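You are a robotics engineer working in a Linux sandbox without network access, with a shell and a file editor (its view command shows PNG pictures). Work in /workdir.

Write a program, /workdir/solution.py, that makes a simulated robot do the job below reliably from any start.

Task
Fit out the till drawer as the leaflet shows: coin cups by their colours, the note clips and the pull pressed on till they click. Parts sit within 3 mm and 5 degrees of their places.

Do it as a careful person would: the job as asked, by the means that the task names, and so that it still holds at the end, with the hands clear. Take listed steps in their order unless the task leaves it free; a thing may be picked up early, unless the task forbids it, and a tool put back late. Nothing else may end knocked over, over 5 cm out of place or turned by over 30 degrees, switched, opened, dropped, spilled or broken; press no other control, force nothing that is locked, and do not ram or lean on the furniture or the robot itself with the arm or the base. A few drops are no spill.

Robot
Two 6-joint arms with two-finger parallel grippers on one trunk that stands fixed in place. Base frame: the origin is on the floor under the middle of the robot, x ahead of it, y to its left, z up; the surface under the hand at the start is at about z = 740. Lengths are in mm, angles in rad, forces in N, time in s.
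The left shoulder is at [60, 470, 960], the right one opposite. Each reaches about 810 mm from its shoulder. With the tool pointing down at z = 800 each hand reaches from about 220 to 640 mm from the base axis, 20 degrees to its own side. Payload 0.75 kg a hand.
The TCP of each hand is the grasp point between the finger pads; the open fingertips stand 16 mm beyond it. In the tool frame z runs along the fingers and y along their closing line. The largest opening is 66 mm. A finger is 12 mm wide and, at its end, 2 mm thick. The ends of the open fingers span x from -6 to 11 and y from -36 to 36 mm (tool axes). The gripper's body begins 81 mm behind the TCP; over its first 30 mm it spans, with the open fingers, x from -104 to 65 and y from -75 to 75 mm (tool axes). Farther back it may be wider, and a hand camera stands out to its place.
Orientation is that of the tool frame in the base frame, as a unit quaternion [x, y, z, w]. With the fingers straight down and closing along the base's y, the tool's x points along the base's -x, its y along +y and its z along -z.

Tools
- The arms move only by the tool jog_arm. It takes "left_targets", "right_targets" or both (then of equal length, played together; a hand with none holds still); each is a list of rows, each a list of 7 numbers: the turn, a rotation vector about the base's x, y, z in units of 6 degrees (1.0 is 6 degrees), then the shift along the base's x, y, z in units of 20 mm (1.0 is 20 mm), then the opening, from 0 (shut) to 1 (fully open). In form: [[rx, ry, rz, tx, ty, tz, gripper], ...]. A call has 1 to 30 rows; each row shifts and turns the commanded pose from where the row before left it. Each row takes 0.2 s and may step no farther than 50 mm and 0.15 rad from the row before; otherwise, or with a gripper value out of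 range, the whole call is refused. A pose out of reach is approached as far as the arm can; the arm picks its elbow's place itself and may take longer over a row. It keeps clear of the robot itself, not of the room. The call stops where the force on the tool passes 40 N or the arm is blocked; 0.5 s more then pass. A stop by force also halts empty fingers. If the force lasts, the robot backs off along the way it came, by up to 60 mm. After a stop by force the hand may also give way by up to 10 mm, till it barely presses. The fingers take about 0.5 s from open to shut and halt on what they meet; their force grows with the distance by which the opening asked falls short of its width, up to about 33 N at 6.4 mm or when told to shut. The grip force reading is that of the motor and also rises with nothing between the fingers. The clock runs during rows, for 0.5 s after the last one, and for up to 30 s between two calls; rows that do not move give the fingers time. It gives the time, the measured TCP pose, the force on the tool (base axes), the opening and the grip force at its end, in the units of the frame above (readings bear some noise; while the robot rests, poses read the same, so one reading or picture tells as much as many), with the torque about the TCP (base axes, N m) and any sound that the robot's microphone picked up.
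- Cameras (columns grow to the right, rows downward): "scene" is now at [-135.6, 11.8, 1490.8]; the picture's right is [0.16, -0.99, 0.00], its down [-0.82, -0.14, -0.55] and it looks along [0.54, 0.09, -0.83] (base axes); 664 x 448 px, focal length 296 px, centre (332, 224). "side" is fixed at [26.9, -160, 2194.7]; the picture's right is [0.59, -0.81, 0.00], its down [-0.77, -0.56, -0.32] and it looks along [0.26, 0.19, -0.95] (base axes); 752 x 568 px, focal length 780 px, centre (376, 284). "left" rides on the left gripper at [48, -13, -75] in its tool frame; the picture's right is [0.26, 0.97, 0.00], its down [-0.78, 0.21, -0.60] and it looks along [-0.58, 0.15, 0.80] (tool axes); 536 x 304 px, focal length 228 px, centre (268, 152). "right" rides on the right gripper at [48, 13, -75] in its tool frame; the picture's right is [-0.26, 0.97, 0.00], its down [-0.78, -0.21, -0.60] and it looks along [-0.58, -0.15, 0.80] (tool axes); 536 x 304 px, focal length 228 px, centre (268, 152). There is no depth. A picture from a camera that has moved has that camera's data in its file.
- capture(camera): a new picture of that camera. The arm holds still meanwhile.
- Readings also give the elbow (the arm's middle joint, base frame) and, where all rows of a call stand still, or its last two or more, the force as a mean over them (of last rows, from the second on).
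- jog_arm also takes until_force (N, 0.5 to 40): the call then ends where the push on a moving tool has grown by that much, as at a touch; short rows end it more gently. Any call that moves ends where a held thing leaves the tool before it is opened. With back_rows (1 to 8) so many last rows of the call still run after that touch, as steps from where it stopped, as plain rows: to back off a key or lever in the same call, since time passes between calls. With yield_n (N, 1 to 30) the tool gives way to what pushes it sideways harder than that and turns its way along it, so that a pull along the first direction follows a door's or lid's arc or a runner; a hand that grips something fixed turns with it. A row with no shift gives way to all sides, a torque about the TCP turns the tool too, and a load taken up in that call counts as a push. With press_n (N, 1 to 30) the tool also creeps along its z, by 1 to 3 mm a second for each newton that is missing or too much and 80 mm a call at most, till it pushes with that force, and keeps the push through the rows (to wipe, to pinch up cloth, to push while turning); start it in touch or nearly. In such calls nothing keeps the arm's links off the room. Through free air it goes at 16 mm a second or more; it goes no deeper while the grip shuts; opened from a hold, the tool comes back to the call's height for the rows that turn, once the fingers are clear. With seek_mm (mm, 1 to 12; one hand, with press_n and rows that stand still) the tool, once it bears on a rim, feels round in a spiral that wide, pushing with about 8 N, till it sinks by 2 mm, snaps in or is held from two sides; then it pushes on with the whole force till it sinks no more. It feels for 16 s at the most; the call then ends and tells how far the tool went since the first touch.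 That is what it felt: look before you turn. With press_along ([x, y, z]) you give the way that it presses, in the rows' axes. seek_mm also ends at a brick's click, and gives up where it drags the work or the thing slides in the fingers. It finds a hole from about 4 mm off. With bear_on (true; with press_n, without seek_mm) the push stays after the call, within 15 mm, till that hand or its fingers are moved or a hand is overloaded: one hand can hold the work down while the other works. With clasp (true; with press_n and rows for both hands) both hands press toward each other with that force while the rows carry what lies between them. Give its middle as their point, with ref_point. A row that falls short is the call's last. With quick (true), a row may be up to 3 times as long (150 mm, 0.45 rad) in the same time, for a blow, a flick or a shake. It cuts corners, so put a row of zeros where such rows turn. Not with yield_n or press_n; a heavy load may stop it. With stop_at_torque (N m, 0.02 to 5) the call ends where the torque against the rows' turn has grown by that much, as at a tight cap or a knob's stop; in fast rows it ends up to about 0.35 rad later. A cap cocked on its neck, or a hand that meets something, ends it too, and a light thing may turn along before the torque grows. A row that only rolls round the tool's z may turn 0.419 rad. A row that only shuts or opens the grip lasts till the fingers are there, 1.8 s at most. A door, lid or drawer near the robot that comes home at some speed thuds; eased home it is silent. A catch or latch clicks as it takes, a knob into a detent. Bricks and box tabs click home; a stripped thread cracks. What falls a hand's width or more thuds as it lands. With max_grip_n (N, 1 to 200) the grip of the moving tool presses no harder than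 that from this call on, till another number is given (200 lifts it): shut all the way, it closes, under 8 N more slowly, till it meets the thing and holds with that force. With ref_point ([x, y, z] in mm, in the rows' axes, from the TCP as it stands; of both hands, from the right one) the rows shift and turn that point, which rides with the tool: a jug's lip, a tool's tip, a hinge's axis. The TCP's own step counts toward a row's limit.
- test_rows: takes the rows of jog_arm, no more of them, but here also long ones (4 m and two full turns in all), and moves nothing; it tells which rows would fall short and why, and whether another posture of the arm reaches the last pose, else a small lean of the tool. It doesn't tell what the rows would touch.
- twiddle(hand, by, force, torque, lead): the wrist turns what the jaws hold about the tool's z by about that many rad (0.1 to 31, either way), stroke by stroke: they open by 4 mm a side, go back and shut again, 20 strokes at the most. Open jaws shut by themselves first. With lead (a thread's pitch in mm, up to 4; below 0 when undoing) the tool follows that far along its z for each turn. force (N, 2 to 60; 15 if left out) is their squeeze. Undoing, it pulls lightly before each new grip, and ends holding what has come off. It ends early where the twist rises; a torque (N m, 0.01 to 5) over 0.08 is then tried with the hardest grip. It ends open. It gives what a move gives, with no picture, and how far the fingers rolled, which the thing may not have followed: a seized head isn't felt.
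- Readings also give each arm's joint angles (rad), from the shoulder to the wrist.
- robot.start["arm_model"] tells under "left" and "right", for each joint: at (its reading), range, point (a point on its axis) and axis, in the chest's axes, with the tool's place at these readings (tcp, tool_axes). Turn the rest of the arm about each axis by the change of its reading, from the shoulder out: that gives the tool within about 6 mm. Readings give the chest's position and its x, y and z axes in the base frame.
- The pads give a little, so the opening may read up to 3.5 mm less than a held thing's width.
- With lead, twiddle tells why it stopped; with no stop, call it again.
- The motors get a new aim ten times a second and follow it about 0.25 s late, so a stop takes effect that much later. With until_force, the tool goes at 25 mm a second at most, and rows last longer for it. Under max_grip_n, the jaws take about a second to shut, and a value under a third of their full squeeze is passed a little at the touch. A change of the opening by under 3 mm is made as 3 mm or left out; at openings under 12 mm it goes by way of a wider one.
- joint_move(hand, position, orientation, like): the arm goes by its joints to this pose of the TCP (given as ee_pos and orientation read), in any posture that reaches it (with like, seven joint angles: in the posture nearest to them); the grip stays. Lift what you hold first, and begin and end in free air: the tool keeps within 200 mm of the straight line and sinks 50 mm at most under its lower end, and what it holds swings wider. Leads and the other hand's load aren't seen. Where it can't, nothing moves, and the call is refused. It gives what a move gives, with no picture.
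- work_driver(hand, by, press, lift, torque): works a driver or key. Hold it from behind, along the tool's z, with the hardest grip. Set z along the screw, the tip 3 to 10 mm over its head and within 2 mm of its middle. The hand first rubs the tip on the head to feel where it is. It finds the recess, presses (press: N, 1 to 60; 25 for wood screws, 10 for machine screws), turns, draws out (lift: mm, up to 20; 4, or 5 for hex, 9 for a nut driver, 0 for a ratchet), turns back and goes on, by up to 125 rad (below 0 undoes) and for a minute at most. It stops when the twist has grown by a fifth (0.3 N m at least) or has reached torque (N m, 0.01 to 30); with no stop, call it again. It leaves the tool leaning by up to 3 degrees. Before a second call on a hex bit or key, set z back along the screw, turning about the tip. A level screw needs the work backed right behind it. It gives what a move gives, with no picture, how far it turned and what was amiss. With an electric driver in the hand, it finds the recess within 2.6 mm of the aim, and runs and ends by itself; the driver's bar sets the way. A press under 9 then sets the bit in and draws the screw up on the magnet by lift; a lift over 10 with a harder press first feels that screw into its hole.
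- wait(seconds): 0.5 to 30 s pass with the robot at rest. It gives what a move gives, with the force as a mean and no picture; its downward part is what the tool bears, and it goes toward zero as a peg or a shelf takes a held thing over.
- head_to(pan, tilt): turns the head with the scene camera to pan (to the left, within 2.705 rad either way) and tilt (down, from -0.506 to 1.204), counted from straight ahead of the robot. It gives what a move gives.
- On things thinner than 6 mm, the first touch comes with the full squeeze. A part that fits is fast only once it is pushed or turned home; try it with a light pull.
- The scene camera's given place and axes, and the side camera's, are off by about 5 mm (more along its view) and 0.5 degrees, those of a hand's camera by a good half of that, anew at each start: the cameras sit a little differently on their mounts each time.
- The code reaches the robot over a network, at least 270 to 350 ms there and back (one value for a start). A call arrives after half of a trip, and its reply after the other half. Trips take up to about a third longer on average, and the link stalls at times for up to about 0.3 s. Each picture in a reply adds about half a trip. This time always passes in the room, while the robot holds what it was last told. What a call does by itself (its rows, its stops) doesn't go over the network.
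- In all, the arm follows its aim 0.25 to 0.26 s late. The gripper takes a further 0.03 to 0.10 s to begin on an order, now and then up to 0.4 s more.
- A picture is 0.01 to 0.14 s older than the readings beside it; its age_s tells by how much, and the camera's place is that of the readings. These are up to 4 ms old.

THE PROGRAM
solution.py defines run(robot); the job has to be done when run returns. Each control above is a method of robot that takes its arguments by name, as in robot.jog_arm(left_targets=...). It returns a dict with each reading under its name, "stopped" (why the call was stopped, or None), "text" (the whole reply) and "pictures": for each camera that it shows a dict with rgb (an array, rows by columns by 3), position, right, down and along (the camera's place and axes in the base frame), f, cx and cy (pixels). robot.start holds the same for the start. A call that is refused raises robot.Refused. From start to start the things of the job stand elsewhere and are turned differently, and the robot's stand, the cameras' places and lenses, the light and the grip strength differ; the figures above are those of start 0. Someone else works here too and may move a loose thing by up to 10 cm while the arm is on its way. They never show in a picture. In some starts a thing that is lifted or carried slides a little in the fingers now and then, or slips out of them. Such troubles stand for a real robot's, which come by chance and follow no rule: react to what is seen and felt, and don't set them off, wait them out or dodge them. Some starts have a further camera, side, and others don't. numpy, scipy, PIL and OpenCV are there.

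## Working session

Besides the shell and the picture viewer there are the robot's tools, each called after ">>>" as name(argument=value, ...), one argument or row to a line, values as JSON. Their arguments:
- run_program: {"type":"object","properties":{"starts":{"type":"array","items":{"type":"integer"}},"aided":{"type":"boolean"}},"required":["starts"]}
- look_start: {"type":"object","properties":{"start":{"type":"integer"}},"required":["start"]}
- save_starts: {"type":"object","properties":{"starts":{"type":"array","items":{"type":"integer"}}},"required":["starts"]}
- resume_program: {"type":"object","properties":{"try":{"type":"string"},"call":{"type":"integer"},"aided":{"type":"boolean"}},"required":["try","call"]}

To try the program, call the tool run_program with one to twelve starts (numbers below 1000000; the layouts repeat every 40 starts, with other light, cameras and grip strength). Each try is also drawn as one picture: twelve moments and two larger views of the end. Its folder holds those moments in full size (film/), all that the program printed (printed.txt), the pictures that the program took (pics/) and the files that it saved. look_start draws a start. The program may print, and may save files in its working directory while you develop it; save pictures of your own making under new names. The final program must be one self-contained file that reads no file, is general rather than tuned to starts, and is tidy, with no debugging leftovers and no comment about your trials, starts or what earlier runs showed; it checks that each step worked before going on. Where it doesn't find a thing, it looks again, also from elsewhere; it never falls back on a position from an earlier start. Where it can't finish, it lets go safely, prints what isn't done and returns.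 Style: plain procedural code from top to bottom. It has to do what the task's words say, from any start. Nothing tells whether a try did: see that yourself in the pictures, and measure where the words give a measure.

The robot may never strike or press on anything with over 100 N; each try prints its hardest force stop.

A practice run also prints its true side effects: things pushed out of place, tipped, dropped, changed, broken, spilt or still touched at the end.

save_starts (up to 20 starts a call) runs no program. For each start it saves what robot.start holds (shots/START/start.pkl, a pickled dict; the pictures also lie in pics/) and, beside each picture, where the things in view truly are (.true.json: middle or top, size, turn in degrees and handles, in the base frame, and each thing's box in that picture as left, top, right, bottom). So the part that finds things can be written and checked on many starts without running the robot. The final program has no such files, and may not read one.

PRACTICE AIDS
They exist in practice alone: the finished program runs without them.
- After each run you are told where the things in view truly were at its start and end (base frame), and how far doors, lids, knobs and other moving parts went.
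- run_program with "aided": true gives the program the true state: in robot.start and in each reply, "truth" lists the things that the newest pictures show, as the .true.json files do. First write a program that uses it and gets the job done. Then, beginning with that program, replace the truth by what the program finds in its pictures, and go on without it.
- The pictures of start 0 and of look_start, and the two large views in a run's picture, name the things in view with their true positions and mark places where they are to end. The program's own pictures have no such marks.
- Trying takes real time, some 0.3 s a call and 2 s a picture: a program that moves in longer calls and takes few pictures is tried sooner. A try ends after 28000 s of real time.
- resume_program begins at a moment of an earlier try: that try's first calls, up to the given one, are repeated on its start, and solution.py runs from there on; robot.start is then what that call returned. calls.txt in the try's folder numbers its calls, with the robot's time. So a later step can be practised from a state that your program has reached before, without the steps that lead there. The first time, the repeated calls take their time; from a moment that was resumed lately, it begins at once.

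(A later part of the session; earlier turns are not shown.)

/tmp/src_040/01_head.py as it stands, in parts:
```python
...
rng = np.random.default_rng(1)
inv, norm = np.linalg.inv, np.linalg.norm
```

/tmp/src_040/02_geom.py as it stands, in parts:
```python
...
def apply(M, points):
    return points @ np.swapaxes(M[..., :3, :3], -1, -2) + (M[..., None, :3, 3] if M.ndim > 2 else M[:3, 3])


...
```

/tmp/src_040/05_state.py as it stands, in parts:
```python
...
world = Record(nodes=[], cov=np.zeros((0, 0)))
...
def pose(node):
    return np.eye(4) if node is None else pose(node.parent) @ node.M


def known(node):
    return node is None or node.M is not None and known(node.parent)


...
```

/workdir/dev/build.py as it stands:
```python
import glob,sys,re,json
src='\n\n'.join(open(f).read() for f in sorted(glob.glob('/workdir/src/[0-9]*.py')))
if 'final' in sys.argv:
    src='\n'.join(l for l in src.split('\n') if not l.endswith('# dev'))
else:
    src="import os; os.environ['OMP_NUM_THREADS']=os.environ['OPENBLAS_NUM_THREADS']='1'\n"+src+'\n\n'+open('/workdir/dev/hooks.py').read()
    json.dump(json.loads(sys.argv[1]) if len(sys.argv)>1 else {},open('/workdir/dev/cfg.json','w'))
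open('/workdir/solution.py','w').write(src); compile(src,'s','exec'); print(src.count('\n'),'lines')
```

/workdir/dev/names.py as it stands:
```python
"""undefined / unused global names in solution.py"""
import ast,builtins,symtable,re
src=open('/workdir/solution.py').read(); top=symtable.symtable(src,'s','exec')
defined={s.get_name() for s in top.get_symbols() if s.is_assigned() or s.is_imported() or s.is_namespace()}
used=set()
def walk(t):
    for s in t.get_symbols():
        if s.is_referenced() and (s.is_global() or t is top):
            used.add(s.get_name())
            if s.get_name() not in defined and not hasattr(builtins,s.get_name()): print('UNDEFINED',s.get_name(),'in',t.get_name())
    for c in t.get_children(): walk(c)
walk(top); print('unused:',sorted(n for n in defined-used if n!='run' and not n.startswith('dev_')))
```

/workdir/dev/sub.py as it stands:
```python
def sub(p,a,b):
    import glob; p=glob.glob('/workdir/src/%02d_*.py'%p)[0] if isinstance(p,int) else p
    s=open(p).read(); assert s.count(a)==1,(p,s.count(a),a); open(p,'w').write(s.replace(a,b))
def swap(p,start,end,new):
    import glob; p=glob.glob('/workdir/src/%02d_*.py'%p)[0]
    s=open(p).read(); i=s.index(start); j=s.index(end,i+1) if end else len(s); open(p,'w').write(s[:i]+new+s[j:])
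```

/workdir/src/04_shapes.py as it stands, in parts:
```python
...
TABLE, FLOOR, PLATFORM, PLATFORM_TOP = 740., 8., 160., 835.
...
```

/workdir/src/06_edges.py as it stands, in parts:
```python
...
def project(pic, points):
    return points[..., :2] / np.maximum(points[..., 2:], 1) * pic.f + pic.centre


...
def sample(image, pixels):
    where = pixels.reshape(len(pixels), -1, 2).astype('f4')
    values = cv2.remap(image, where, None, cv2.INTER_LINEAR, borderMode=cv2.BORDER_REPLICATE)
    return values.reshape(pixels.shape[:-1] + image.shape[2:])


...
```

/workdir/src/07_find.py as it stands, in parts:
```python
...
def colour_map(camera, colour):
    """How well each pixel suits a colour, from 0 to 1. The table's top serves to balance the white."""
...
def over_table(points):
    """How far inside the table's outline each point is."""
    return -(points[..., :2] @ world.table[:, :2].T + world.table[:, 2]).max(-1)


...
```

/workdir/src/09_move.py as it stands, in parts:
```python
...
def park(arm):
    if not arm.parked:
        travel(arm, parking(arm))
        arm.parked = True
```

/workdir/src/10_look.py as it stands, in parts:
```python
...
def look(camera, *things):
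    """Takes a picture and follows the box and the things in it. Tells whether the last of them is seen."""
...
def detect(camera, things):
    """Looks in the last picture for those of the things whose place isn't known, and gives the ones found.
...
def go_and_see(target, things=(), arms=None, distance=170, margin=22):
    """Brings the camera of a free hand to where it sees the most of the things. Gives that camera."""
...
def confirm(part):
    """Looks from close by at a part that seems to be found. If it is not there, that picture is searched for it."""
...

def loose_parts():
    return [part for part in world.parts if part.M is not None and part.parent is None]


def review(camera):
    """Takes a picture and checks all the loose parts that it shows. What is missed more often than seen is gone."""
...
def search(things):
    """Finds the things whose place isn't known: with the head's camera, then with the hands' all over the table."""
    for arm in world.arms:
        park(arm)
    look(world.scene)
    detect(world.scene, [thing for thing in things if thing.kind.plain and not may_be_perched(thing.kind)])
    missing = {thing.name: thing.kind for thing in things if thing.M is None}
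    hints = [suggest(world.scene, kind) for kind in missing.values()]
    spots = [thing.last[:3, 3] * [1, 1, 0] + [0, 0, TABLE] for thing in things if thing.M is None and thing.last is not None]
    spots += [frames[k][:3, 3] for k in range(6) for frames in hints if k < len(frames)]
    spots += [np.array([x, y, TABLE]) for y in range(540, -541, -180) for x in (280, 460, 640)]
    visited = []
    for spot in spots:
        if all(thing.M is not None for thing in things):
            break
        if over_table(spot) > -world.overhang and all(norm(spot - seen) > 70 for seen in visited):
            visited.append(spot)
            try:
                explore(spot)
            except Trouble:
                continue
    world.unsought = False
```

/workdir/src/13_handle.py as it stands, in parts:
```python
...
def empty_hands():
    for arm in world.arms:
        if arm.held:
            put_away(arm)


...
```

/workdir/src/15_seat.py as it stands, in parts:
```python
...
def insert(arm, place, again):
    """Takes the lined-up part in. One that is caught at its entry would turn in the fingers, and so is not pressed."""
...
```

```bash
cd /workdir/dev; grep -n "def sample" -A6 ../src/*.py; grep -n "explore\|review(\|doubts\|search(" ../src/*.py; grep -n "def lose" -A14 ../src/*.py; cat ../src/13_handle.py
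```

```text
../src/06_edges.py:22:def sample(image, pixels):
../src/06_edges.py-23-    where = pixels.reshape(len(pixels), -1, 2).astype('f4')
../src/06_edges.py-24-    values = cv2.remap(image, where, None, cv2.INTER_LINEAR, borderMode=cv2.BORDER_REPLICATE)
../src/06_edges.py-25-    return values.reshape(pixels.shape[:-1] + image.shape[2:])
../src/06_edges.py-26-
../src/06_edges.py-27-
../src/06_edges.py-28-def stage(pic, bodies, up):
../src/10_look.py:129:        thing.leads, thing.doubts = np.zeros(len(kind.unlike)), 0
../src/10_look.py:216:            part.doubts = -1
../src/10_look.py:225:def explore(spot):
../src/10_look.py:228:    review(camera)
../src/10_look.py:239:def review(camera):
../src/10_look.py:244:        thing.doubts = max(thing.doubts + {True: -1, False: 1, None: 0}[thing.seen], -1)
../src/10_look.py:245:        if thing.doubts > 0:
../src/10_look.py:253:        search([world.box])
../src/10_look.py:257:        search(world.parts)
../src/10_look.py:260:def search(things):
../src/10_look.py:278:                explore(spot)
../src/16_job.py:39:            explore(pose(fixture)[:3, 3])
../src/16_job.py:40:    search(world.fixtures + world.parts)
../src/09_move.py:18:def lose(thing):
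../src/09_move.py-19-    """Forgets where a thing is."""
../src/09_move.py-20-    thing.last, arm = pose(thing), arm_of(thing)
../src/09_move.py-21-    thing.parent, thing.M, world.unsought = None, None, True
../src/09_move.py-22-    if arm:
../src/09_move.py-23-        arm.held = None
../src/09_move.py-24-
../src/09_move.py-25-
../src/09_move.py-26-def start_anew(arm):
../src/09_move.py-27-    """Counts from where the arm stands, as the aim of its motors is no longer known."""
../src/09_move.py-28-    arm.want, arm.aim, arm.synced = arm.q, arm.q + arm.sag + FRICTION * arm.way, False
../src/09_move.py-29-
../src/09_move.py-30-
../src/09_move.py-31-def send(*moves, **options):
../src/09_move.py-32-    """Plays rows; each move is (arm, rows)."""
# ---------------------------------------------------------------- taking, passing and setting down

def grasp_of(part):
    """The index of the listed grasp that is nearest to the way in which the part is held."""
    probes = np.array([PAD, PAD + [20, 0, 0], PAD - [0, 0, 30]])
    return norm(apply(part.kind.grasps.frames, probes) - apply(inv(part.M), probes), axis=2).sum(1).argmin()


def close_on(arm, part, index):
    """Shuts the fingers on the part. The pads centre it and turn it square to themselves."""
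    grasp, width = part.kind.grasps.frames[index], part.kind.grasps.widths[index]
    set_fingers(arm, 0, max_grip_n=part.kind.force)
    dev_note('closed', arm.name, part.name, width, arm.width)  # dev
    if not width - 5.5 < arm.width < width + 2.5:
        set_fingers(arm, width + 14)
        raise Trouble('the fingers did not close on the %s as they should' % part.name)
    M = inv(arm.M) @ pose(part)
    across, pinch = (M @ grasp)[:3, Y], apply(M @ grasp, PAD)
    square = frame_of(np.r_[0, 0, 0, np.cross(across, [0, 1, 0])])
    M = shift(*pinch * [1, 0, 1]) @ square @ shift(*-pinch) @ M
    if part.parent is not None and part.parent.side:
        part.parent.held = None
    put(part, arm, arm.M @ M, spread_of((1, .15, 1), (.25, 1.5, .15)), arm.M @ shift(*PAD))
    arm.held, part.width = part, min(arm.width, width - .7)


def let_go(arm, extra=10):
    """Opens the fingers; the part stays where it is."""
    part, arm.held = arm.held, None
    put(part, None, pose(part), spread_of((1.5, 1.5, 1), (1, 1, 1.5)))
    set_fingers(arm, part.width + 1 + extra)


def take(part, arm, index, extra):
    """Comes down on a part that rests, and grips it."""
    grasp, width = part.kind.grasps.frames[index], part.kind.grasps.widths[index]
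    park(other(arm))
    arm.opening, expected = 66., pose(part)
    travel(arm, shift(z=HOVER) @ expected @ grasp)
    loosen(part, part.kind.leeway / 16)
    seen, inspected, part.inspected = look(arm.camera, part), part.inspected, False
    if not (inspected if seen is None else seen) or certainty(part) < 3:
        part.inspected = inspect(part) or seen
        if not part.inspected:
            lose(part)
            raise Trouble('the %s is not where it was' % part.name)
        part.leads = part.leads + 1
        return False
    if np.abs(apply(pose(part), part.shape.corners) - apply(expected, part.shape.corners)).max() > 12:
        return False
    arm.opening, across = min(width + extra, 66), (pose(part) @ grasp)[:3, Y]
    up = unit([0, 0, 1] - across[Z] * across)
    slide(arm, shift(*30 * up) @ pose(part) @ grasp, 15)
    if look(arm.camera, part) is False:
        lift(arm, 40)
        return False
    part.misses += 1
    slide(arm, shift(*14 * up) @ pose(part) @ grasp, 10)
    if norm(gap(arm.M, shift(*14 * up) @ pose(part) @ grasp)[:3]) > 2:
        settle(arm, shift(*14 * up) @ pose(part) @ grasp, -up, 1)
    slide(arm, pose(part) @ grasp, 5)
    try:
        if norm(gap(arm.M, pose(part) @ grasp)[:3]) > 4:
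            raise Trouble('the fingers met something on the way to the %s' % part.name)
        close_on(arm, part, index)
    except Trouble:
        lift(arm)
        loosen(part, *leeway(part))
        raise
    part.misses = 0
    return True


def check_held(arm):
    """Looks how the part lies in the fingers."""
    part = arm.held
    loosen(part, spread_of((1.5, 0, 1.5), (0, 1.5, 0)), arm.M @ shift(*PAD))
    return look(arm.camera, part)


def pass_on(giver, index, M):
    """The other hand takes the part by the given grasp, with the giver's tool at frame M."""
    taker, part = other(giver), giver.held
    grasp, width = part.kind.grasps.frames[index], part.kind.grasps.widths[index]
    park(taker)
    travel(giver, M)
    check_held(giver)
    taker.opening = min(width + 20, 66)
    travel(taker, pose(part) @ grasp @ shift(z=-55))
    look(taker.camera, part)
    slide(taker, pose(part) @ grasp @ shift(z=-25))
    look(taker.camera, part)
    slide(taker, pose(part) @ grasp @ shift(z=-7), 8)
    slide(taker, pose(part) @ grasp, 5)
    given = part.width
    try:
        close_on(taker, part, index)
    except Trouble:
        slide(taker, taker.M @ shift(z=-55))
        raise
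    set_fingers(giver, given + 16)
    slide(giver, giver.M @ shift(z=-55))
    park(giver)


def set_down(arm, M):
    """Sets the held part down so that it rests at frame M."""
    part = arm.held
    park(other(arm))
    box_was = pose(world.box)
    travel(arm, shift(z=HOVER) @ M @ inv(part.M))
    check_held(arm)
    if in_box(M[:3, 3]):
        M = pose(world.box) @ inv(box_was) @ M
    slide(arm, shift(z=8) @ M @ inv(part.M))
    slide(arm, shift(z=-1.5) @ M @ inv(part.M), 4, learning=0)
    let_go(arm)
    lift(arm)


def put_away(arm):
    """Sets the held part down in any way in which it can rest; a little short of the table where the fingers stand out."""
    part = arm.held
    holds, keep_off = [(arm, inv(part.M), part.width)], [(world.box_room, pose(world.box))]
    for rise in (0, 4, 8):
        for k in np.argsort(part.kind.rest_costs[:, grasp_of(part)]):
            M = free_spot(part, shift(z=rise) @ part.kind.rests[k], holds, keep_off)
            if M is not None:
                set_down(arm, M)
                return put(part, None, shift(z=-rise) @ M, part.kind.leeway / 4)
    raise Trouble('no free spot for the %s' % part.name)


def empty_hands():
    for arm in world.arms:
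        if arm.held:
            put_away(arm)


def nudge(part):
    """Pushes a part that cannot be taken toward more room and nearer to an arm."""
    count, choices = 8000, []
    skin, others = apply(pose(part), part.shape.skin), bodies_on_table(part)
    middle, turns, touches = skin.mean(0), rng.uniform(-np.pi, np.pi, (3, count)), rng.choice(skin, count)
    ways = spin(Z, turns[0])[:, :3, X]
    starts = spin(Z, turns[1]) @ spin(Y, np.pi - rng.uniform(0, 1.1, count)) @ spin(Z, turns[2]) @ shift(*-TIP)
    starts[:, :3, 3] += touches - 12 * ways - [0, 0, 5]
    ends = starts.copy()
    ends[:, :3, 3] += 50 * ways
    room = room_around(rng.choice(skin, 60) + 38 * ways[:, None] + [0, 0, 3], others, 12, -np.inf).min(1)
    losses = norm(middle + 38 * ways - [400, np.copysign(330, middle[Y]), TABLE], axis=1) / 5 + np.where(room > 0, -room / 2, np.inf)
    losses += np.abs(np.cross(touches - middle, ways)[:, Z]) / 6 + touches[:, Z] / 4
    for arm in world.arms:
        best = cheapest(strain(arm, starts) + strain(arm, ends) + losses, 400)
        costs = stance_cost(arm, starts[best], 0, bodies_on_table()) + stance_cost(arm, ends[best], 0, others) + losses[best]
        choices += [(costs[k], arm, best[k]) for k in cheapest(costs, 1)]
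    if not choices:
        lose(part)
        raise Trouble('the %s can be neither taken nor pushed' % part.name)
    _, arm, k = min(choices, key=lambda choice: choice[0])
    dev_note('MARK', 'NUDGE')  # dev
    park(other(arm))
    arm.opening = 0
    travel(arm, shift(z=HOVER) @ starts[k])
    slide(arm, shift(z=10) @ starts[k])
    lose(part)
    slide(arm, starts[k], 5, learning=0)
    slide(arm, ends[k], 5, learning=0)
    lift(arm)


def change_grip(arm, place, limit):
    """Passes the held part on or sets it down, if that leads home at a cost under the limit.
    Each kind of change that is tried costs more from then on, so that no way is tried for ever."""
    part, kind, grasps, side = arm.held, place.kind, place.kind.grasps, int(arm is world.arms[1])
    for _ in range(8):
        taking = onward_costs(place) + grasps.costs
        passing = np.where(kind.apart[grasp_of(part)], place.passing[side] + taking[1 - side], np.inf)
        setting = place.setting[side, :, :, None] + (kind.rest_costs + kind.rest_costs[:, [grasp_of(part)]])[:, None] + taking
        dev_note('change', passing.min(), setting.min())  # dev
        if min(passing.min(), setting.min()) >= limit:
            break
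        if passing.min() < setting.min():
            for index in cheapest(passing, 10):
                place.passing[side] += .5
                M = meeting(arm, grasps.frames[index], grasps.widths[index])
                if M is not None:
                    pass_on(arm, index, M)
                    return True
        else:
            rest, taker, _ = np.unravel_index(setting.argmin(), setting.shape)
            for index in cheapest(setting[rest, taker], 5):
                place.setting[side, rest, taker] += 2
                M = free_spot(part, kind.rests[rest], [(arm, inv(part.M), part.width), (world.arms[taker], grasps.frames[index], grasps.widths[index])])
                if M is not None:
                    set_down(arm, M)
                    return True
    return False
```

```bash
cd /workdir/dev; python3 - <<'E'
from sub import *
swap(10,"def explore(spot):","def loose_parts",'''def in_sight(camera, points):
    """Which of the points the last picture shows from near enough, and clear of its rim and the fingers."""
    local = apply(inv(pose(camera)), points)
    clear = cv2.erode(colour_map(camera, 'open'), np.ones((51, 51)), borderValue=0)
    return (local[:, Z] > 0) & (norm(local, axis=1) < 370) & (sample(clear, project(camera.pic, local)) > .5)


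def explore(*spots):
    """Looks at the first of the spots for all that is missing. Gives the spots that are still to be seen."""
    spots = np.array(spots)
    unseen = norm(spots - spots[0], axis=1) > 60
    try:
        camera = go_and_see(spots[0], distance=235, margin=55)
    except Trouble:
        return spots[unseen]
    review(camera)
    unseen &= ~in_sight(camera, spots)
    detect(camera, [world.box, *world.fixtures])
    for part in detect(camera, world.parts):
        if world.begun or not part.kind.plain:
            confirm(part)
    return spots[unseen]


''')
swap(10,"    spots += [np.array([x, y, TABLE]) for y in range(540","    world.unsought = False",'''    spots += [(x, y, TABLE) for y in range(540, -541, -180) for x in (280, 460, 640)]
    spots = np.vstack([spots, rng.uniform([200, -650, TABLE], [750, 650, TABLE], (400, 3))])
    spots = spots[over_table(spots) > -world.overhang / 2]
    while len(spots) and not all(map(known, things)):
        spots = explore(*spots)
''')
s=open('/workdir/src/10_look.py').read()+'''

def take_stock():
    """Makes sure of all the loose parts. What no hand's camera has seen, or the head's camera misses now, is looked at."""
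    for arm in world.arms:
        park(arm)
    look(world.scene, *loose_parts())
    for part in loose_parts():
        part.doubts = max(part.doubts, 0 if part.seen is False else -1)
    for searches_left in (2, 1, 0):
        for part in loose_parts():
            if known(part) and part.doubts >= 0:
                explore(pose(part)[:3, 3])
        if all(map(known, world.fixtures + world.parts)) or not searches_left:
            break
        search(world.fixtures + world.parts)
'''
open('/workdir/src/10_look.py','w').write(s)
sub(16,"    search(world.fixtures + world.parts)\n","    take_stock()\n")
sub(14,"""    empty_hands()
    for n in""","""    empty_hands()
    take_stock()
    for n in""")
E
grep -n "def known" -A3 ../src/*.py; cat ../src/09_move.py | sed -n 1,190p
```

```text
../src/05_state.py:29:def known(node):
../src/05_state.py-30-    return node is None or node.M is not None and known(node.parent)
../src/05_state.py-31-
../src/05_state.py-32-
# ---------------------------------------------------------------- moving the arms

# For each joint: by how many rad friction holds it back, and how many N mm a rad of lag gives.
FRICTION, STIFFNESS = np.array([5, 10.5, 6, 2.5, 2.5, 3.5]) / 1000, np.array([90, 200, 200, 55, 108, 30]) * 1000


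class Trouble(Exception):
    """Something did not go as it should."""


def complain(trouble):
    dev_note('TROUBLE', trouble)  # dev
    if str(trouble) != world.last_trouble:
        print('Trouble:', trouble)
    world.last_trouble = str(trouble)


def lose(thing):
    """Forgets where a thing is."""
    thing.last, arm = pose(thing), arm_of(thing)
    thing.parent, thing.M, world.unsought = None, None, True
    if arm:
        arm.held = None


def start_anew(arm):
    """Counts from where the arm stands, as the aim of its motors is no longer known."""
    arm.want, arm.aim, arm.synced = arm.q, arm.q + arm.sag + FRICTION * arm.way, False


def send(*moves, **options):
    """Plays rows; each move is (arm, rows)."""
    count = max(len(rows) for _, rows in moves)
    try:
        reply = world.robot.jog_arm(**{arm.name + '_targets': rows + standing(arm, count - len(rows))[1] for arm, rows in moves}, **options)
    except world.robot.Refused as refusal:
        reply = dict(stopped=str(refusal))
    else:
        take_readings(reply)
    short = 'out of reach' in reply.get('text', '')
    far_off = short and any(norm(gap(arm.M, wanted(arm))[:3]) > 15 for arm, _ in moves)
    for arm, _ in moves:
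        if reply['stopped'] or short or 'press_n' in options:
            start_anew(arm)
    for arm in world.arms:
        if arm.held and arm.width < arm.held.width - 1.5:
            lose(arm.held)
            raise Trouble('a part slipped out of the fingers')
    if (reply['stopped'] or far_off) and 'press_n' not in options:
        raise Trouble(reply['stopped'] or 'a hand cannot reach that far')


def rows_to(arm, aims):
    """The rows that give the joints these aims, one after the other."""
    frames, rows = forward(arm.side, np.transpose([arm.aim, *aims])), []
    for twist in map(gap, frames, frames[1:]):
        count = int(max(norm(twist[:3]) / 49, norm(twist[3:]) / .148)) + 1
        rows += count * [[*twist[3:] / count / (6 * DEG), *twist[:3] / count / 20, arm.opening / 66]]
    arm.aim, arm.parked = aims[-1], False
    return rows


def rows_along(arm, path):
    """The rows that lead the joints through a path. Their aims run ahead by what friction and weight take from them."""
    aims = []
    for q in path - arm.offset - arm.slack:
        arm.way, arm.want = np.clip(arm.way + (q - arm.want) / .0005, -1, 1), q
        aims.append(q + arm.sag + FRICTION * arm.way)
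    return rows_to(arm, aims)


def shove(arm, force):
    """The move that lets a tool, where it is held up, bear with a force for a moment."""
    step = force @ joint_twists(arm.side, arm.q, apply(forward(arm.side, arm.q), PAD))[:3] / STIFFNESS
    return arm, rows_to(arm, arm.aim + np.outer([.33, .67, 1, 1, 1, .67, .33, 0], step))


def jog(arm, path, learning=1., **options):
    """Goes through a path of the joints, and takes that share of the miss at its end for sag."""
    rows = rows_along(arm, path)
    for k in range(0, len(rows), 30):
        send((arm, rows[k:k + 30]), **options)
    dev_jog(arm, not learning)  # dev
    missed = learning * (arm.want - arm.q)
    arm.want, arm.sag = arm.want - missed, arm.sag + missed


def standing(arm, count=1):
    return arm, count * [[0] * 6 + [arm.opening / 66]]


def set_fingers(arm, opening, **options):
    arm.opening = min(opening, 66.)
    send(standing(arm), **options)


def press(arm, way, force, reach, **options):
    """Goes on along a direction, by that many mm or so, till the tool pushes with the force."""
    ahead = forward(arm.side, backward(arm.side, shift(*20 * way) @ arm.M) - arm.offset - arm.slack)
    way = unit(gap(forward(arm.side, arm.q), ahead)[:3])
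    send(standing(arm, min(30, 8 + int(reach / 3))), press_n=force, press_along=way.tolist(), **options)


def paced(side, path, pace):
    """Cuts a path into rows of about that many mm, with a gentle start and end."""
    frames = forward(side, path.T)
    done = np.cumsum([0] + [max(norm(twist[:3]), 300 * norm(twist[3:]), 1e-6) for twist in map(gap, frames, frames[1:])])
    steps = np.r_[.5, np.ones(int(done[-1] / pace)), .5]
    return np.transpose([np.interp(np.cumsum(steps) / steps.sum() * done[-1], done, q) for q in path.T])


def between(start, goal, count=12):
    twist, shares = gap(start, goal), np.linspace(0, 1, count)[:, None]
    frames = np.tile(start, (count, 1, 1))
    frames[:, :3, :3] = Rotation.from_rotvec(shares * twist[3:]).as_matrix() @ start[:3, :3]
    frames[:, :3, 3] += shares * twist[:3]
    return frames


def wanted(arm):
    """The tool frame that was last asked for; in free air, the one that was reached."""
    return forward(arm.side, arm.want + arm.offset + arm.slack)


def slide(arm, M, pace=12, **options):
    """Leads the tool straight to a frame."""
    path = backward(arm.side, between(wanted(arm), M))
    if np.abs(np.diff(path, axis=0)).max() > .4:
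        raise Trouble('the wrist would have to turn over')
    jog(arm, paced(arm.side, np.clip(path, JOINT_LOW - .1, JOINT_HIGH + .1), pace), **options)


def settle(arm, M, way, learning):
    """Draws back and comes to a tool frame along a direction, so that each joint has taken up its friction."""
    q = backward(arm.side, M)
    back = backward(arm.side, shift(*-14 * way) @ M) - q
    back = np.copysign(np.maximum(np.abs(back), [.012, .022, .018, .016, .016, .02]), back)
    jog(arm, q + np.outer([1, *np.linspace(1, 0, 8)], back), learning)


def lift(arm, height=HOVER, **options):
    slide(arm, shift(z=height) @ arm.M, 15, **options)


def route(arm, goal):
    """A path of the joints that keeps clear of everything."""
    start = backward(arm.side, arm.M)
    ends = arm_room(arm, np.array([start, goal]))
    for attempt in range(60):
        stops = [start, goal]
        if attempt:
            rise = shift(*rng.normal(size=2) * 2 * attempt, rng.uniform(15, 40 + 12 * min(attempt, 16)))
            first, last = (backward(arm.side, rise @ forward(arm.side, q)) for q in stops)
            middle = (first + last) / 2 + rng.normal(size=6) * min(.015 * attempt, .5)
            stops[1:1] = np.clip([first, middle, last], np.maximum(JOINT_LOW, [-9, -9, .65, -9, -9, -9]), JOINT_HIGH)
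        path = np.vstack([np.linspace(a, b, 10) for a, b in zip(stops, stops[1:])])
        probes = paced(arm.side, path, 25)
        ahead = 25 * np.arange(len(probes))
        needed = np.minimum(20, np.minimum(ends[0] + .1 * ahead, ends[1] + .1 * ahead[::-1]) - 2)
        if (arm_room(arm, probes) > needed).all():
            return path
    raise Trouble('no clear way for the %s arm' % arm.name)


def joint_move(arm, M):
    """After this, the aim that the motors follow is known."""
    aim, before = backward(arm.side, M), arm.q
    try:
        take_readings(world.robot.joint_move(hand=arm.name, position=M[:3, 3].tolist(), like=np.insert(aim, 2, 0).tolist(),
                                             orientation=Rotation.from_matrix(M[:3, :3]).as_quat().tolist()))
    except world.robot.Refused:
        return
    arm.aim, arm.want, arm.way, arm.synced = aim, arm.q, np.clip((arm.q - before) / .005, -1, 1), True
    arm.sag = arm.aim - arm.q - FRICTION * arm.way


def travel(arm, M):
    if not arm.synced:
        joint_move(arm, shift(z=8) @ forward(arm.side, arm.q))
    jog(arm, paced(arm.side, route(arm, backward(arm.side, M)), 32 if arm.held else 42))


def parking(arm):
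    return shift(330, 560 * arm.side, 1000) @ spin(Z, 30 * DEG * arm.side) @ spin(Y, np.pi)


def park(arm):
    if not arm.parked:
        travel(arm, parking(arm))
        arm.parked = True
```

```bash
cd /workdir/dev; cat ../src/15_seat.py
```

```text
# ---------------------------------------------------------------- seating a part

# Where a part does not go in, the aim is moved by so many mm across its way.
SIDE_STEPS = 1.6 * np.array([(0, 0), (0, 0), (0, 1), (0, -1), (1, 0), (-1, 0)])


def way_in(place):
    return pose(world.box)[:3, :3] @ unit(place.way + place.slant)


def aim_doubt(part, place):
    """How unsure the part's place is against the box; along the way in, that counts less."""
    return corner_doubt(part, relation(part, world.box)[1], (np.eye(3) - .45 * np.outer(place.way, place.way)) @ place.M[:3, :3])


def misfit(part, place):
    """The frame, in the box's axes at the place, by which the part is off it."""
    frames = inv(shift(*place.M[:3, 3])) @ inv(pose(world.box)) @ pose(part) @ part.kind.alike
    frames[:, :3, :3] = frames[:, :3, :3] @ place.M[:3, :3].T
    return frames[np.trace(frames, 0, 1, 2).argmax()]


def miss(part, place):
    """How far the part's corners are from where they belong, in the box's axes."""
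    corners = part.shape.corners.reshape(-1, 3) @ place.M[:3, :3].T
    return apply(misfit(part, place), corners) - corners


def height(part, place):
    """How far the part's proudest corner still has to go."""
    return -(miss(part, place) @ place.way).min()


def astray(part, place):
    """How far the part's worst corner is out of line with its way in."""
    off = miss(part, place) - place.aim
    return np.abs((off - (off @ place.way).mean() * place.slant) * (1 - np.abs(place.way))).max()


def watch(arm):
    """Looks at the held part with its own hand's camera, and with the other hand's if that has come to watch."""
    see_box(arm.camera, arm.held)
    if not other(arm).parked and other(arm).opening:
        look(other(arm).camera, arm.held)
        check_box()


def measure(arm, place, afresh):
    """Looks from more places, till it is well known how the held part lies over the box."""
    part, way = arm.held, way_in(place)
    watch(arm)
    for n in range(3):
        dev_note('doubt', aim_doubt(part, place))  # dev
        if aim_doubt(part, place) < .65 and part.seen and world.box.seen and (n or not afresh):
            break
        arm.sweep = [way * (place.kind.entry + 12), way * -30]
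        try:
            inspect(part, world.box)
        finally:
            arm.sweep = ()
        check_box()


def tool_for(part, place, short):
    """The tool frame that puts the held part that far short of its place."""
    frames = pose(world.box) @ shift(*place.aim - short * (place.way + place.slant)) @ place.M @ part.kind.alike
    return frames[np.einsum('nij,ij->n', frames[:, :3, :3], pose(part)[:3, :3]).argmax()] @ inv(part.M)


def line_up(arm, place):
    """Brings the held part in line with its place, just short of it."""
    for n in range(7):
        settle(arm, tool_for(arm.held, place, place.kind.entry + 3), way_in(place), max(1 / (n + 1), .3))
        watch(arm) if n < 2 else see_box(arm.camera)
        dev_note('aim', miss(arm.held, place).min(0), miss(arm.held, place).max(0))  # dev
        if astray(arm.held, place) < .7 + .2 * n:
            break
    dev_truth('before')  # dev


def is_guided(arm, place):
    """Whether the held part has gone so far in that its place guides it."""
    part = arm.held
    loosen(part, spread_of((1, 0, 1), (0, 2, 0)), arm.M @ shift(*PAD))
    loosen(world.box, spread_of((1, 1 + 3 * place.way[Y], 0), (0, 0, .3)), pose(world.box))
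    dev_note('pressed', height(part, place), DEV.last[arm.name + '_wrist_force'])  # dev
    watch(arm)
    dev_note('height', miss(part, place).min(0), miss(part, place).max(0))  # dev
    dev_truth('pressed')  # dev
    return height(part, place) < place.kind.guided or clicked(place)


def clicked(place):
    return place.kind.snaps and world.clicks > place.clicks


def weave_in(arm, place, again):
    """Goes a little way in, slowly and weaving, so that each end of the part finds its way. Later attempts weave wider."""
    part, entry, steps, goal = arm.held, place.kind.entry, np.arange(56), pose(world.box) @ shift(*place.M[:3, 3])
    waves = np.minimum(1, steps[::-1, None] / 6) * np.sin(np.outer(steps, [1.05, .65, .4]))
    ways = np.vstack([np.eye(3, 6)[place.way == 0] * (1.2 + .5 * again), np.r_[0, 0, 0, place.way] * again / part.shape.radius])
    frames = between(tool_for(part, place, entry + 2), tool_for(part, place, entry - 6), len(steps))
    jog(arm, backward(arm.side, goal @ [frame_of(twist) for twist in waves @ ways] @ inv(goal) @ frames), 0)
    slide(arm, tool_for(part, place, entry - 9), 2.5, learning=0)


def squeeze(arm, place):
    """The hands press toward each other, harder each time, till the held part clicks."""
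    way = way_in(place)
    for force in range(12, 37, 4):
        if arm.held and not clicked(place):
            dev_note('MARK', 'P%d' % force)  # dev
            try:
                send(shove(arm, force * (way - [0, 0, .12])), shove(other(arm), force * (-.9 * way - [0, 0, .18])))
            except Trouble as trouble:
                complain(trouble)


def press_against_hand(arm, place):
    """Presses the held part home while the other hand holds the box. A part that does not click is drawn back out."""
    helper, part = other(arm), arm.held
    costs = holding_costs(helper, *bodies_of(arm))
    if costs.min() == np.inf:
        return False
    try:
        grip_box(helper, back_wall_grasps()[0][costs.argmin()], 10)
        squeeze(arm, place)
    except Trouble as trouble:
        complain(trouble)
    if arm.held and not clicked(place):
        slide(arm, shift(*-16 * way_in(place)) @ arm.M, 4, learning=0)
    release_box([helper] * (helper.opening < 66))
    if not arm.held:
        raise Trouble('the %s is lost' % part.name)
    return is_guided(arm, place) and clicked(place)


def insert(arm, place, again):
    """Takes the lined-up part in. One that is caught at its entry would turn in the fingers, and so is not pressed."""
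    kind, straight, place.clicks = place.kind, pose(world.box)[:3, :3] @ place.way, world.clicks
    weave_in(arm, place, again)
    if kind.guided > kind.entry - 9 and not is_guided(arm, place):
        return False
    if not kind.push:
        return not kind.snaps or clicked(place) or press_against_hand(arm, place)
    press(arm, way_in(place), min(kind.push, 12), kind.entry)
    guided = is_guided(arm, place)
    if not guided:
        press(arm, straight, min(kind.push, 12), 60, seek_mm=3)
        guided = is_guided(arm, place)
    if guided and kind.snaps and not clicked(place):
        press(arm, straight, kind.push, 10)
    press(arm, straight, 1, 0)
    return guided


def expect_in(place, part, proud):
    """Takes the part to be in the place, and to stand out of it by up to that much."""
    place.part = part
    home = pose(world.box) @ shift(*place.M[:3, 3]) @ inv(misfit(part, place)) @ shift(*-place.M[:3, 3]) @ inv(pose(world.box)) @ pose(part)
    put(part, world.box, shift(*-proud / 2 * way_in(place)) @ home, *seated_spread(place, max(proud / 2, 1)))


def leave_in(arm, place):
    """Lets go of the part in its place, and looks at it from above."""
    part = arm.held
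    let_go(arm, 5)
    expect_in(place, part, max(height(part, place), 0) if part.kind.push else 3)
    lift(arm, 12)
    lift(arm, HOVER - 12)
    set_fingers(arm, 66)
    see_box(arm.camera, part)


def draw_out(arm, place):
    """Takes the held part back out of its place. False if it sticks there, so that the box comes along."""
    part, entry = arm.held, place.kind.entry
    for _ in range(3):
        slide(arm, shift(*-way_in(place) * (entry + 12 + (miss(part, place) @ place.way).max())) @ arm.M, 8)
        is_guided(arm, place)
        if (miss(part, place) @ place.way).max() < -entry - 2:
            return True
    return False


def join_front():
    """From now on the front counts as a piece of the box, so that its edges and holes tell where the box is."""
    place = next(place for place in world.places if place.kind.name == 'front')
    offset = np.r_[np.clip(place.part.M[X, 3], -1.2, 1.2), place.M[1:3, 3]]
    world.box.shape, place.part.M = joined(world.box.kind.shape, place.kind.shape, offset), shift(*offset)
    world.places[-1].beyond = offset * [1, 0, 0]


def seat(arm, place, turn):
    """Brings the held part over its place and tries till it goes in. If it does not, it is set down to be taken anew."""
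    part, entry = arm.held, place.kind.entry
    if place.way[Y]:
        join_front()
    park(other(arm))
    travel(arm, shift(z=max(HOVER + (entry + 14) * place.way[Z], 15)) @ goal_of(place, entry + 14) @ turn @ inv(part.M))
    check_held(arm)
    for attempt, step in enumerate(SIDE_STEPS):
        place.aim = place.beyond + step @ np.eye(3)[place.way == 0]
        slide(arm, tool_for(part, place, entry + 12), 8)
        measure(arm, place, attempt)
        line_up(arm, place)
        if attempt and direct_costs(arm, place).min() == np.inf:
            break
        if insert(arm, place, attempt > 0) or not draw_out(arm, place):
            return leave_in(arm, place)
        part.leads = np.minimum(part.leads, 2)
    complain('the %s does not go in' % part.name)
    lift(arm)
    put_away(arm)


def poke(place):
    """Presses with shut fingertips where the part stands proudest."""
    part, choices = place.part, []
    leans = [spin(Z, turn) @ spin(X, a) @ spin(Y, np.pi + b) @ shift(*-TIP)
             for turn in (0, np.pi) for a in (-.3, 0, .3) for b in (-.4, -.2, 0, .2, .4)]
    M = shift(*place.M[:3, 3]) @ misfit(part, place) @ place.M @ shift(*-place.M[:3, :3].T @ place.M[:3, 3])
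    for point, yaw in part.kind.pokes:
        frames = shift(*apply(M, np.array(point))) @ spin(Z, yaw + twist_of(place.M)[5]) @ leans
        for arm in world.arms:
            costs = stance_cost(arm, shift(z=5) @ pose(world.box) @ frames, 0, bodies_on_table()) - apply(M, np.array(point))[Z]
            choices.append((costs.min() + arm.parked, arm, frames[costs.argmin()]))
    cost, arm, frame = min(choices, key=lambda choice: choice[0])
    if cost == np.inf:
        raise Trouble('the %s cannot be pressed' % part.name)
    park(other(arm))
    travel(arm, shift(z=40) @ pose(world.box) @ frame)
    see_box(arm.camera)
    set_fingers(arm, 0)
    slide(arm, shift(z=6) @ pose(world.box) @ frame)
    settle(arm, shift(z=4) @ pose(world.box) @ frame, -np.eye(3)[Z], 1)
    press(arm, -np.eye(3)[Z], max(part.kind.push, 6) + 2, height(part, place) + 20)
    press(arm, -np.eye(3)[Z], 1, 0)
    lift(arm)
    set_fingers(arm, 66)
    expect_in(place, part, max(height(part, place), 0))
    see_box(arm.camera, part)


def pinch(place):
    """Squeezes the pull against the front."""
    grasps = np.array([shift(x, FRONT_SLOT - 12, FLOOR + 26) @ spin(Y, np.pi + lean) @ spin(Z, turn) @ shift(*-PAD)
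                       for x in (-13, 13) for lean in (-.5, -.25, 0, .25, .5) for turn in (0, np.pi)])
    costs = np.array([stance_cost(arm, pose(world.box) @ grasps, 50, bodies_on_table()) for arm in world.arms])
    if costs.min() == np.inf:
        raise Trouble('the pull cannot be pressed')
    side, index = np.unravel_index((costs + rng.random(costs.shape)).argmin(), costs.shape)
    arm = world.arms[side]
    park(other(arm))
    grip_box(arm, grasps[index], 37)
    send(standing(arm, 4))
    release_box([arm])
    expect_in(place, place.part, 0)
    see_box(arm.camera, place.part)


def finish(place):
    """Checks the part in its place and presses it home where it is not. False if it has to come out again."""
    part = place.part
    for n in range(4):
        if not clicked(place) and (not part.seen or height(part, place) > 1.8 + 2 * part.kind.snaps):
            loosen(part, *seated_spread(place, 2))
            seen = any([inspect(part), inspect(part)])
            check_box()
            if not seen:
                lose(part)
                break
        dev_note('RESULT', part.name, part.seen, clicked(place), miss(part, place).min(0), miss(part, place).max(0))  # dev
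        dev_truth('after')  # dev
        if clicked(place) or not part.kind.snaps and height(part, place) < 1.8 + .4 * n:
            return True
        if n == 3 or np.ptp(miss(part, place) @ place.way) > 20:
            put(part, None, pose(part), spread_of(1.5, 1))
            break
        pinch(place) if place.way[Y] else poke(place)
    place.part = None
    return False
```

```bash
cd /workdir; python3 - <<'E'
import sys; sys.path.insert(0,'dev')
from sub import *
sub(13,"for rise in (0, 4, 8):","for rise in (0, 4, 8, 20):")
E
python3 dev/names.py; python3 dev/build.py '{"limit":500,"fails":2}'
```

```text
unused: ['glob', 'sys']
2584 lines
```

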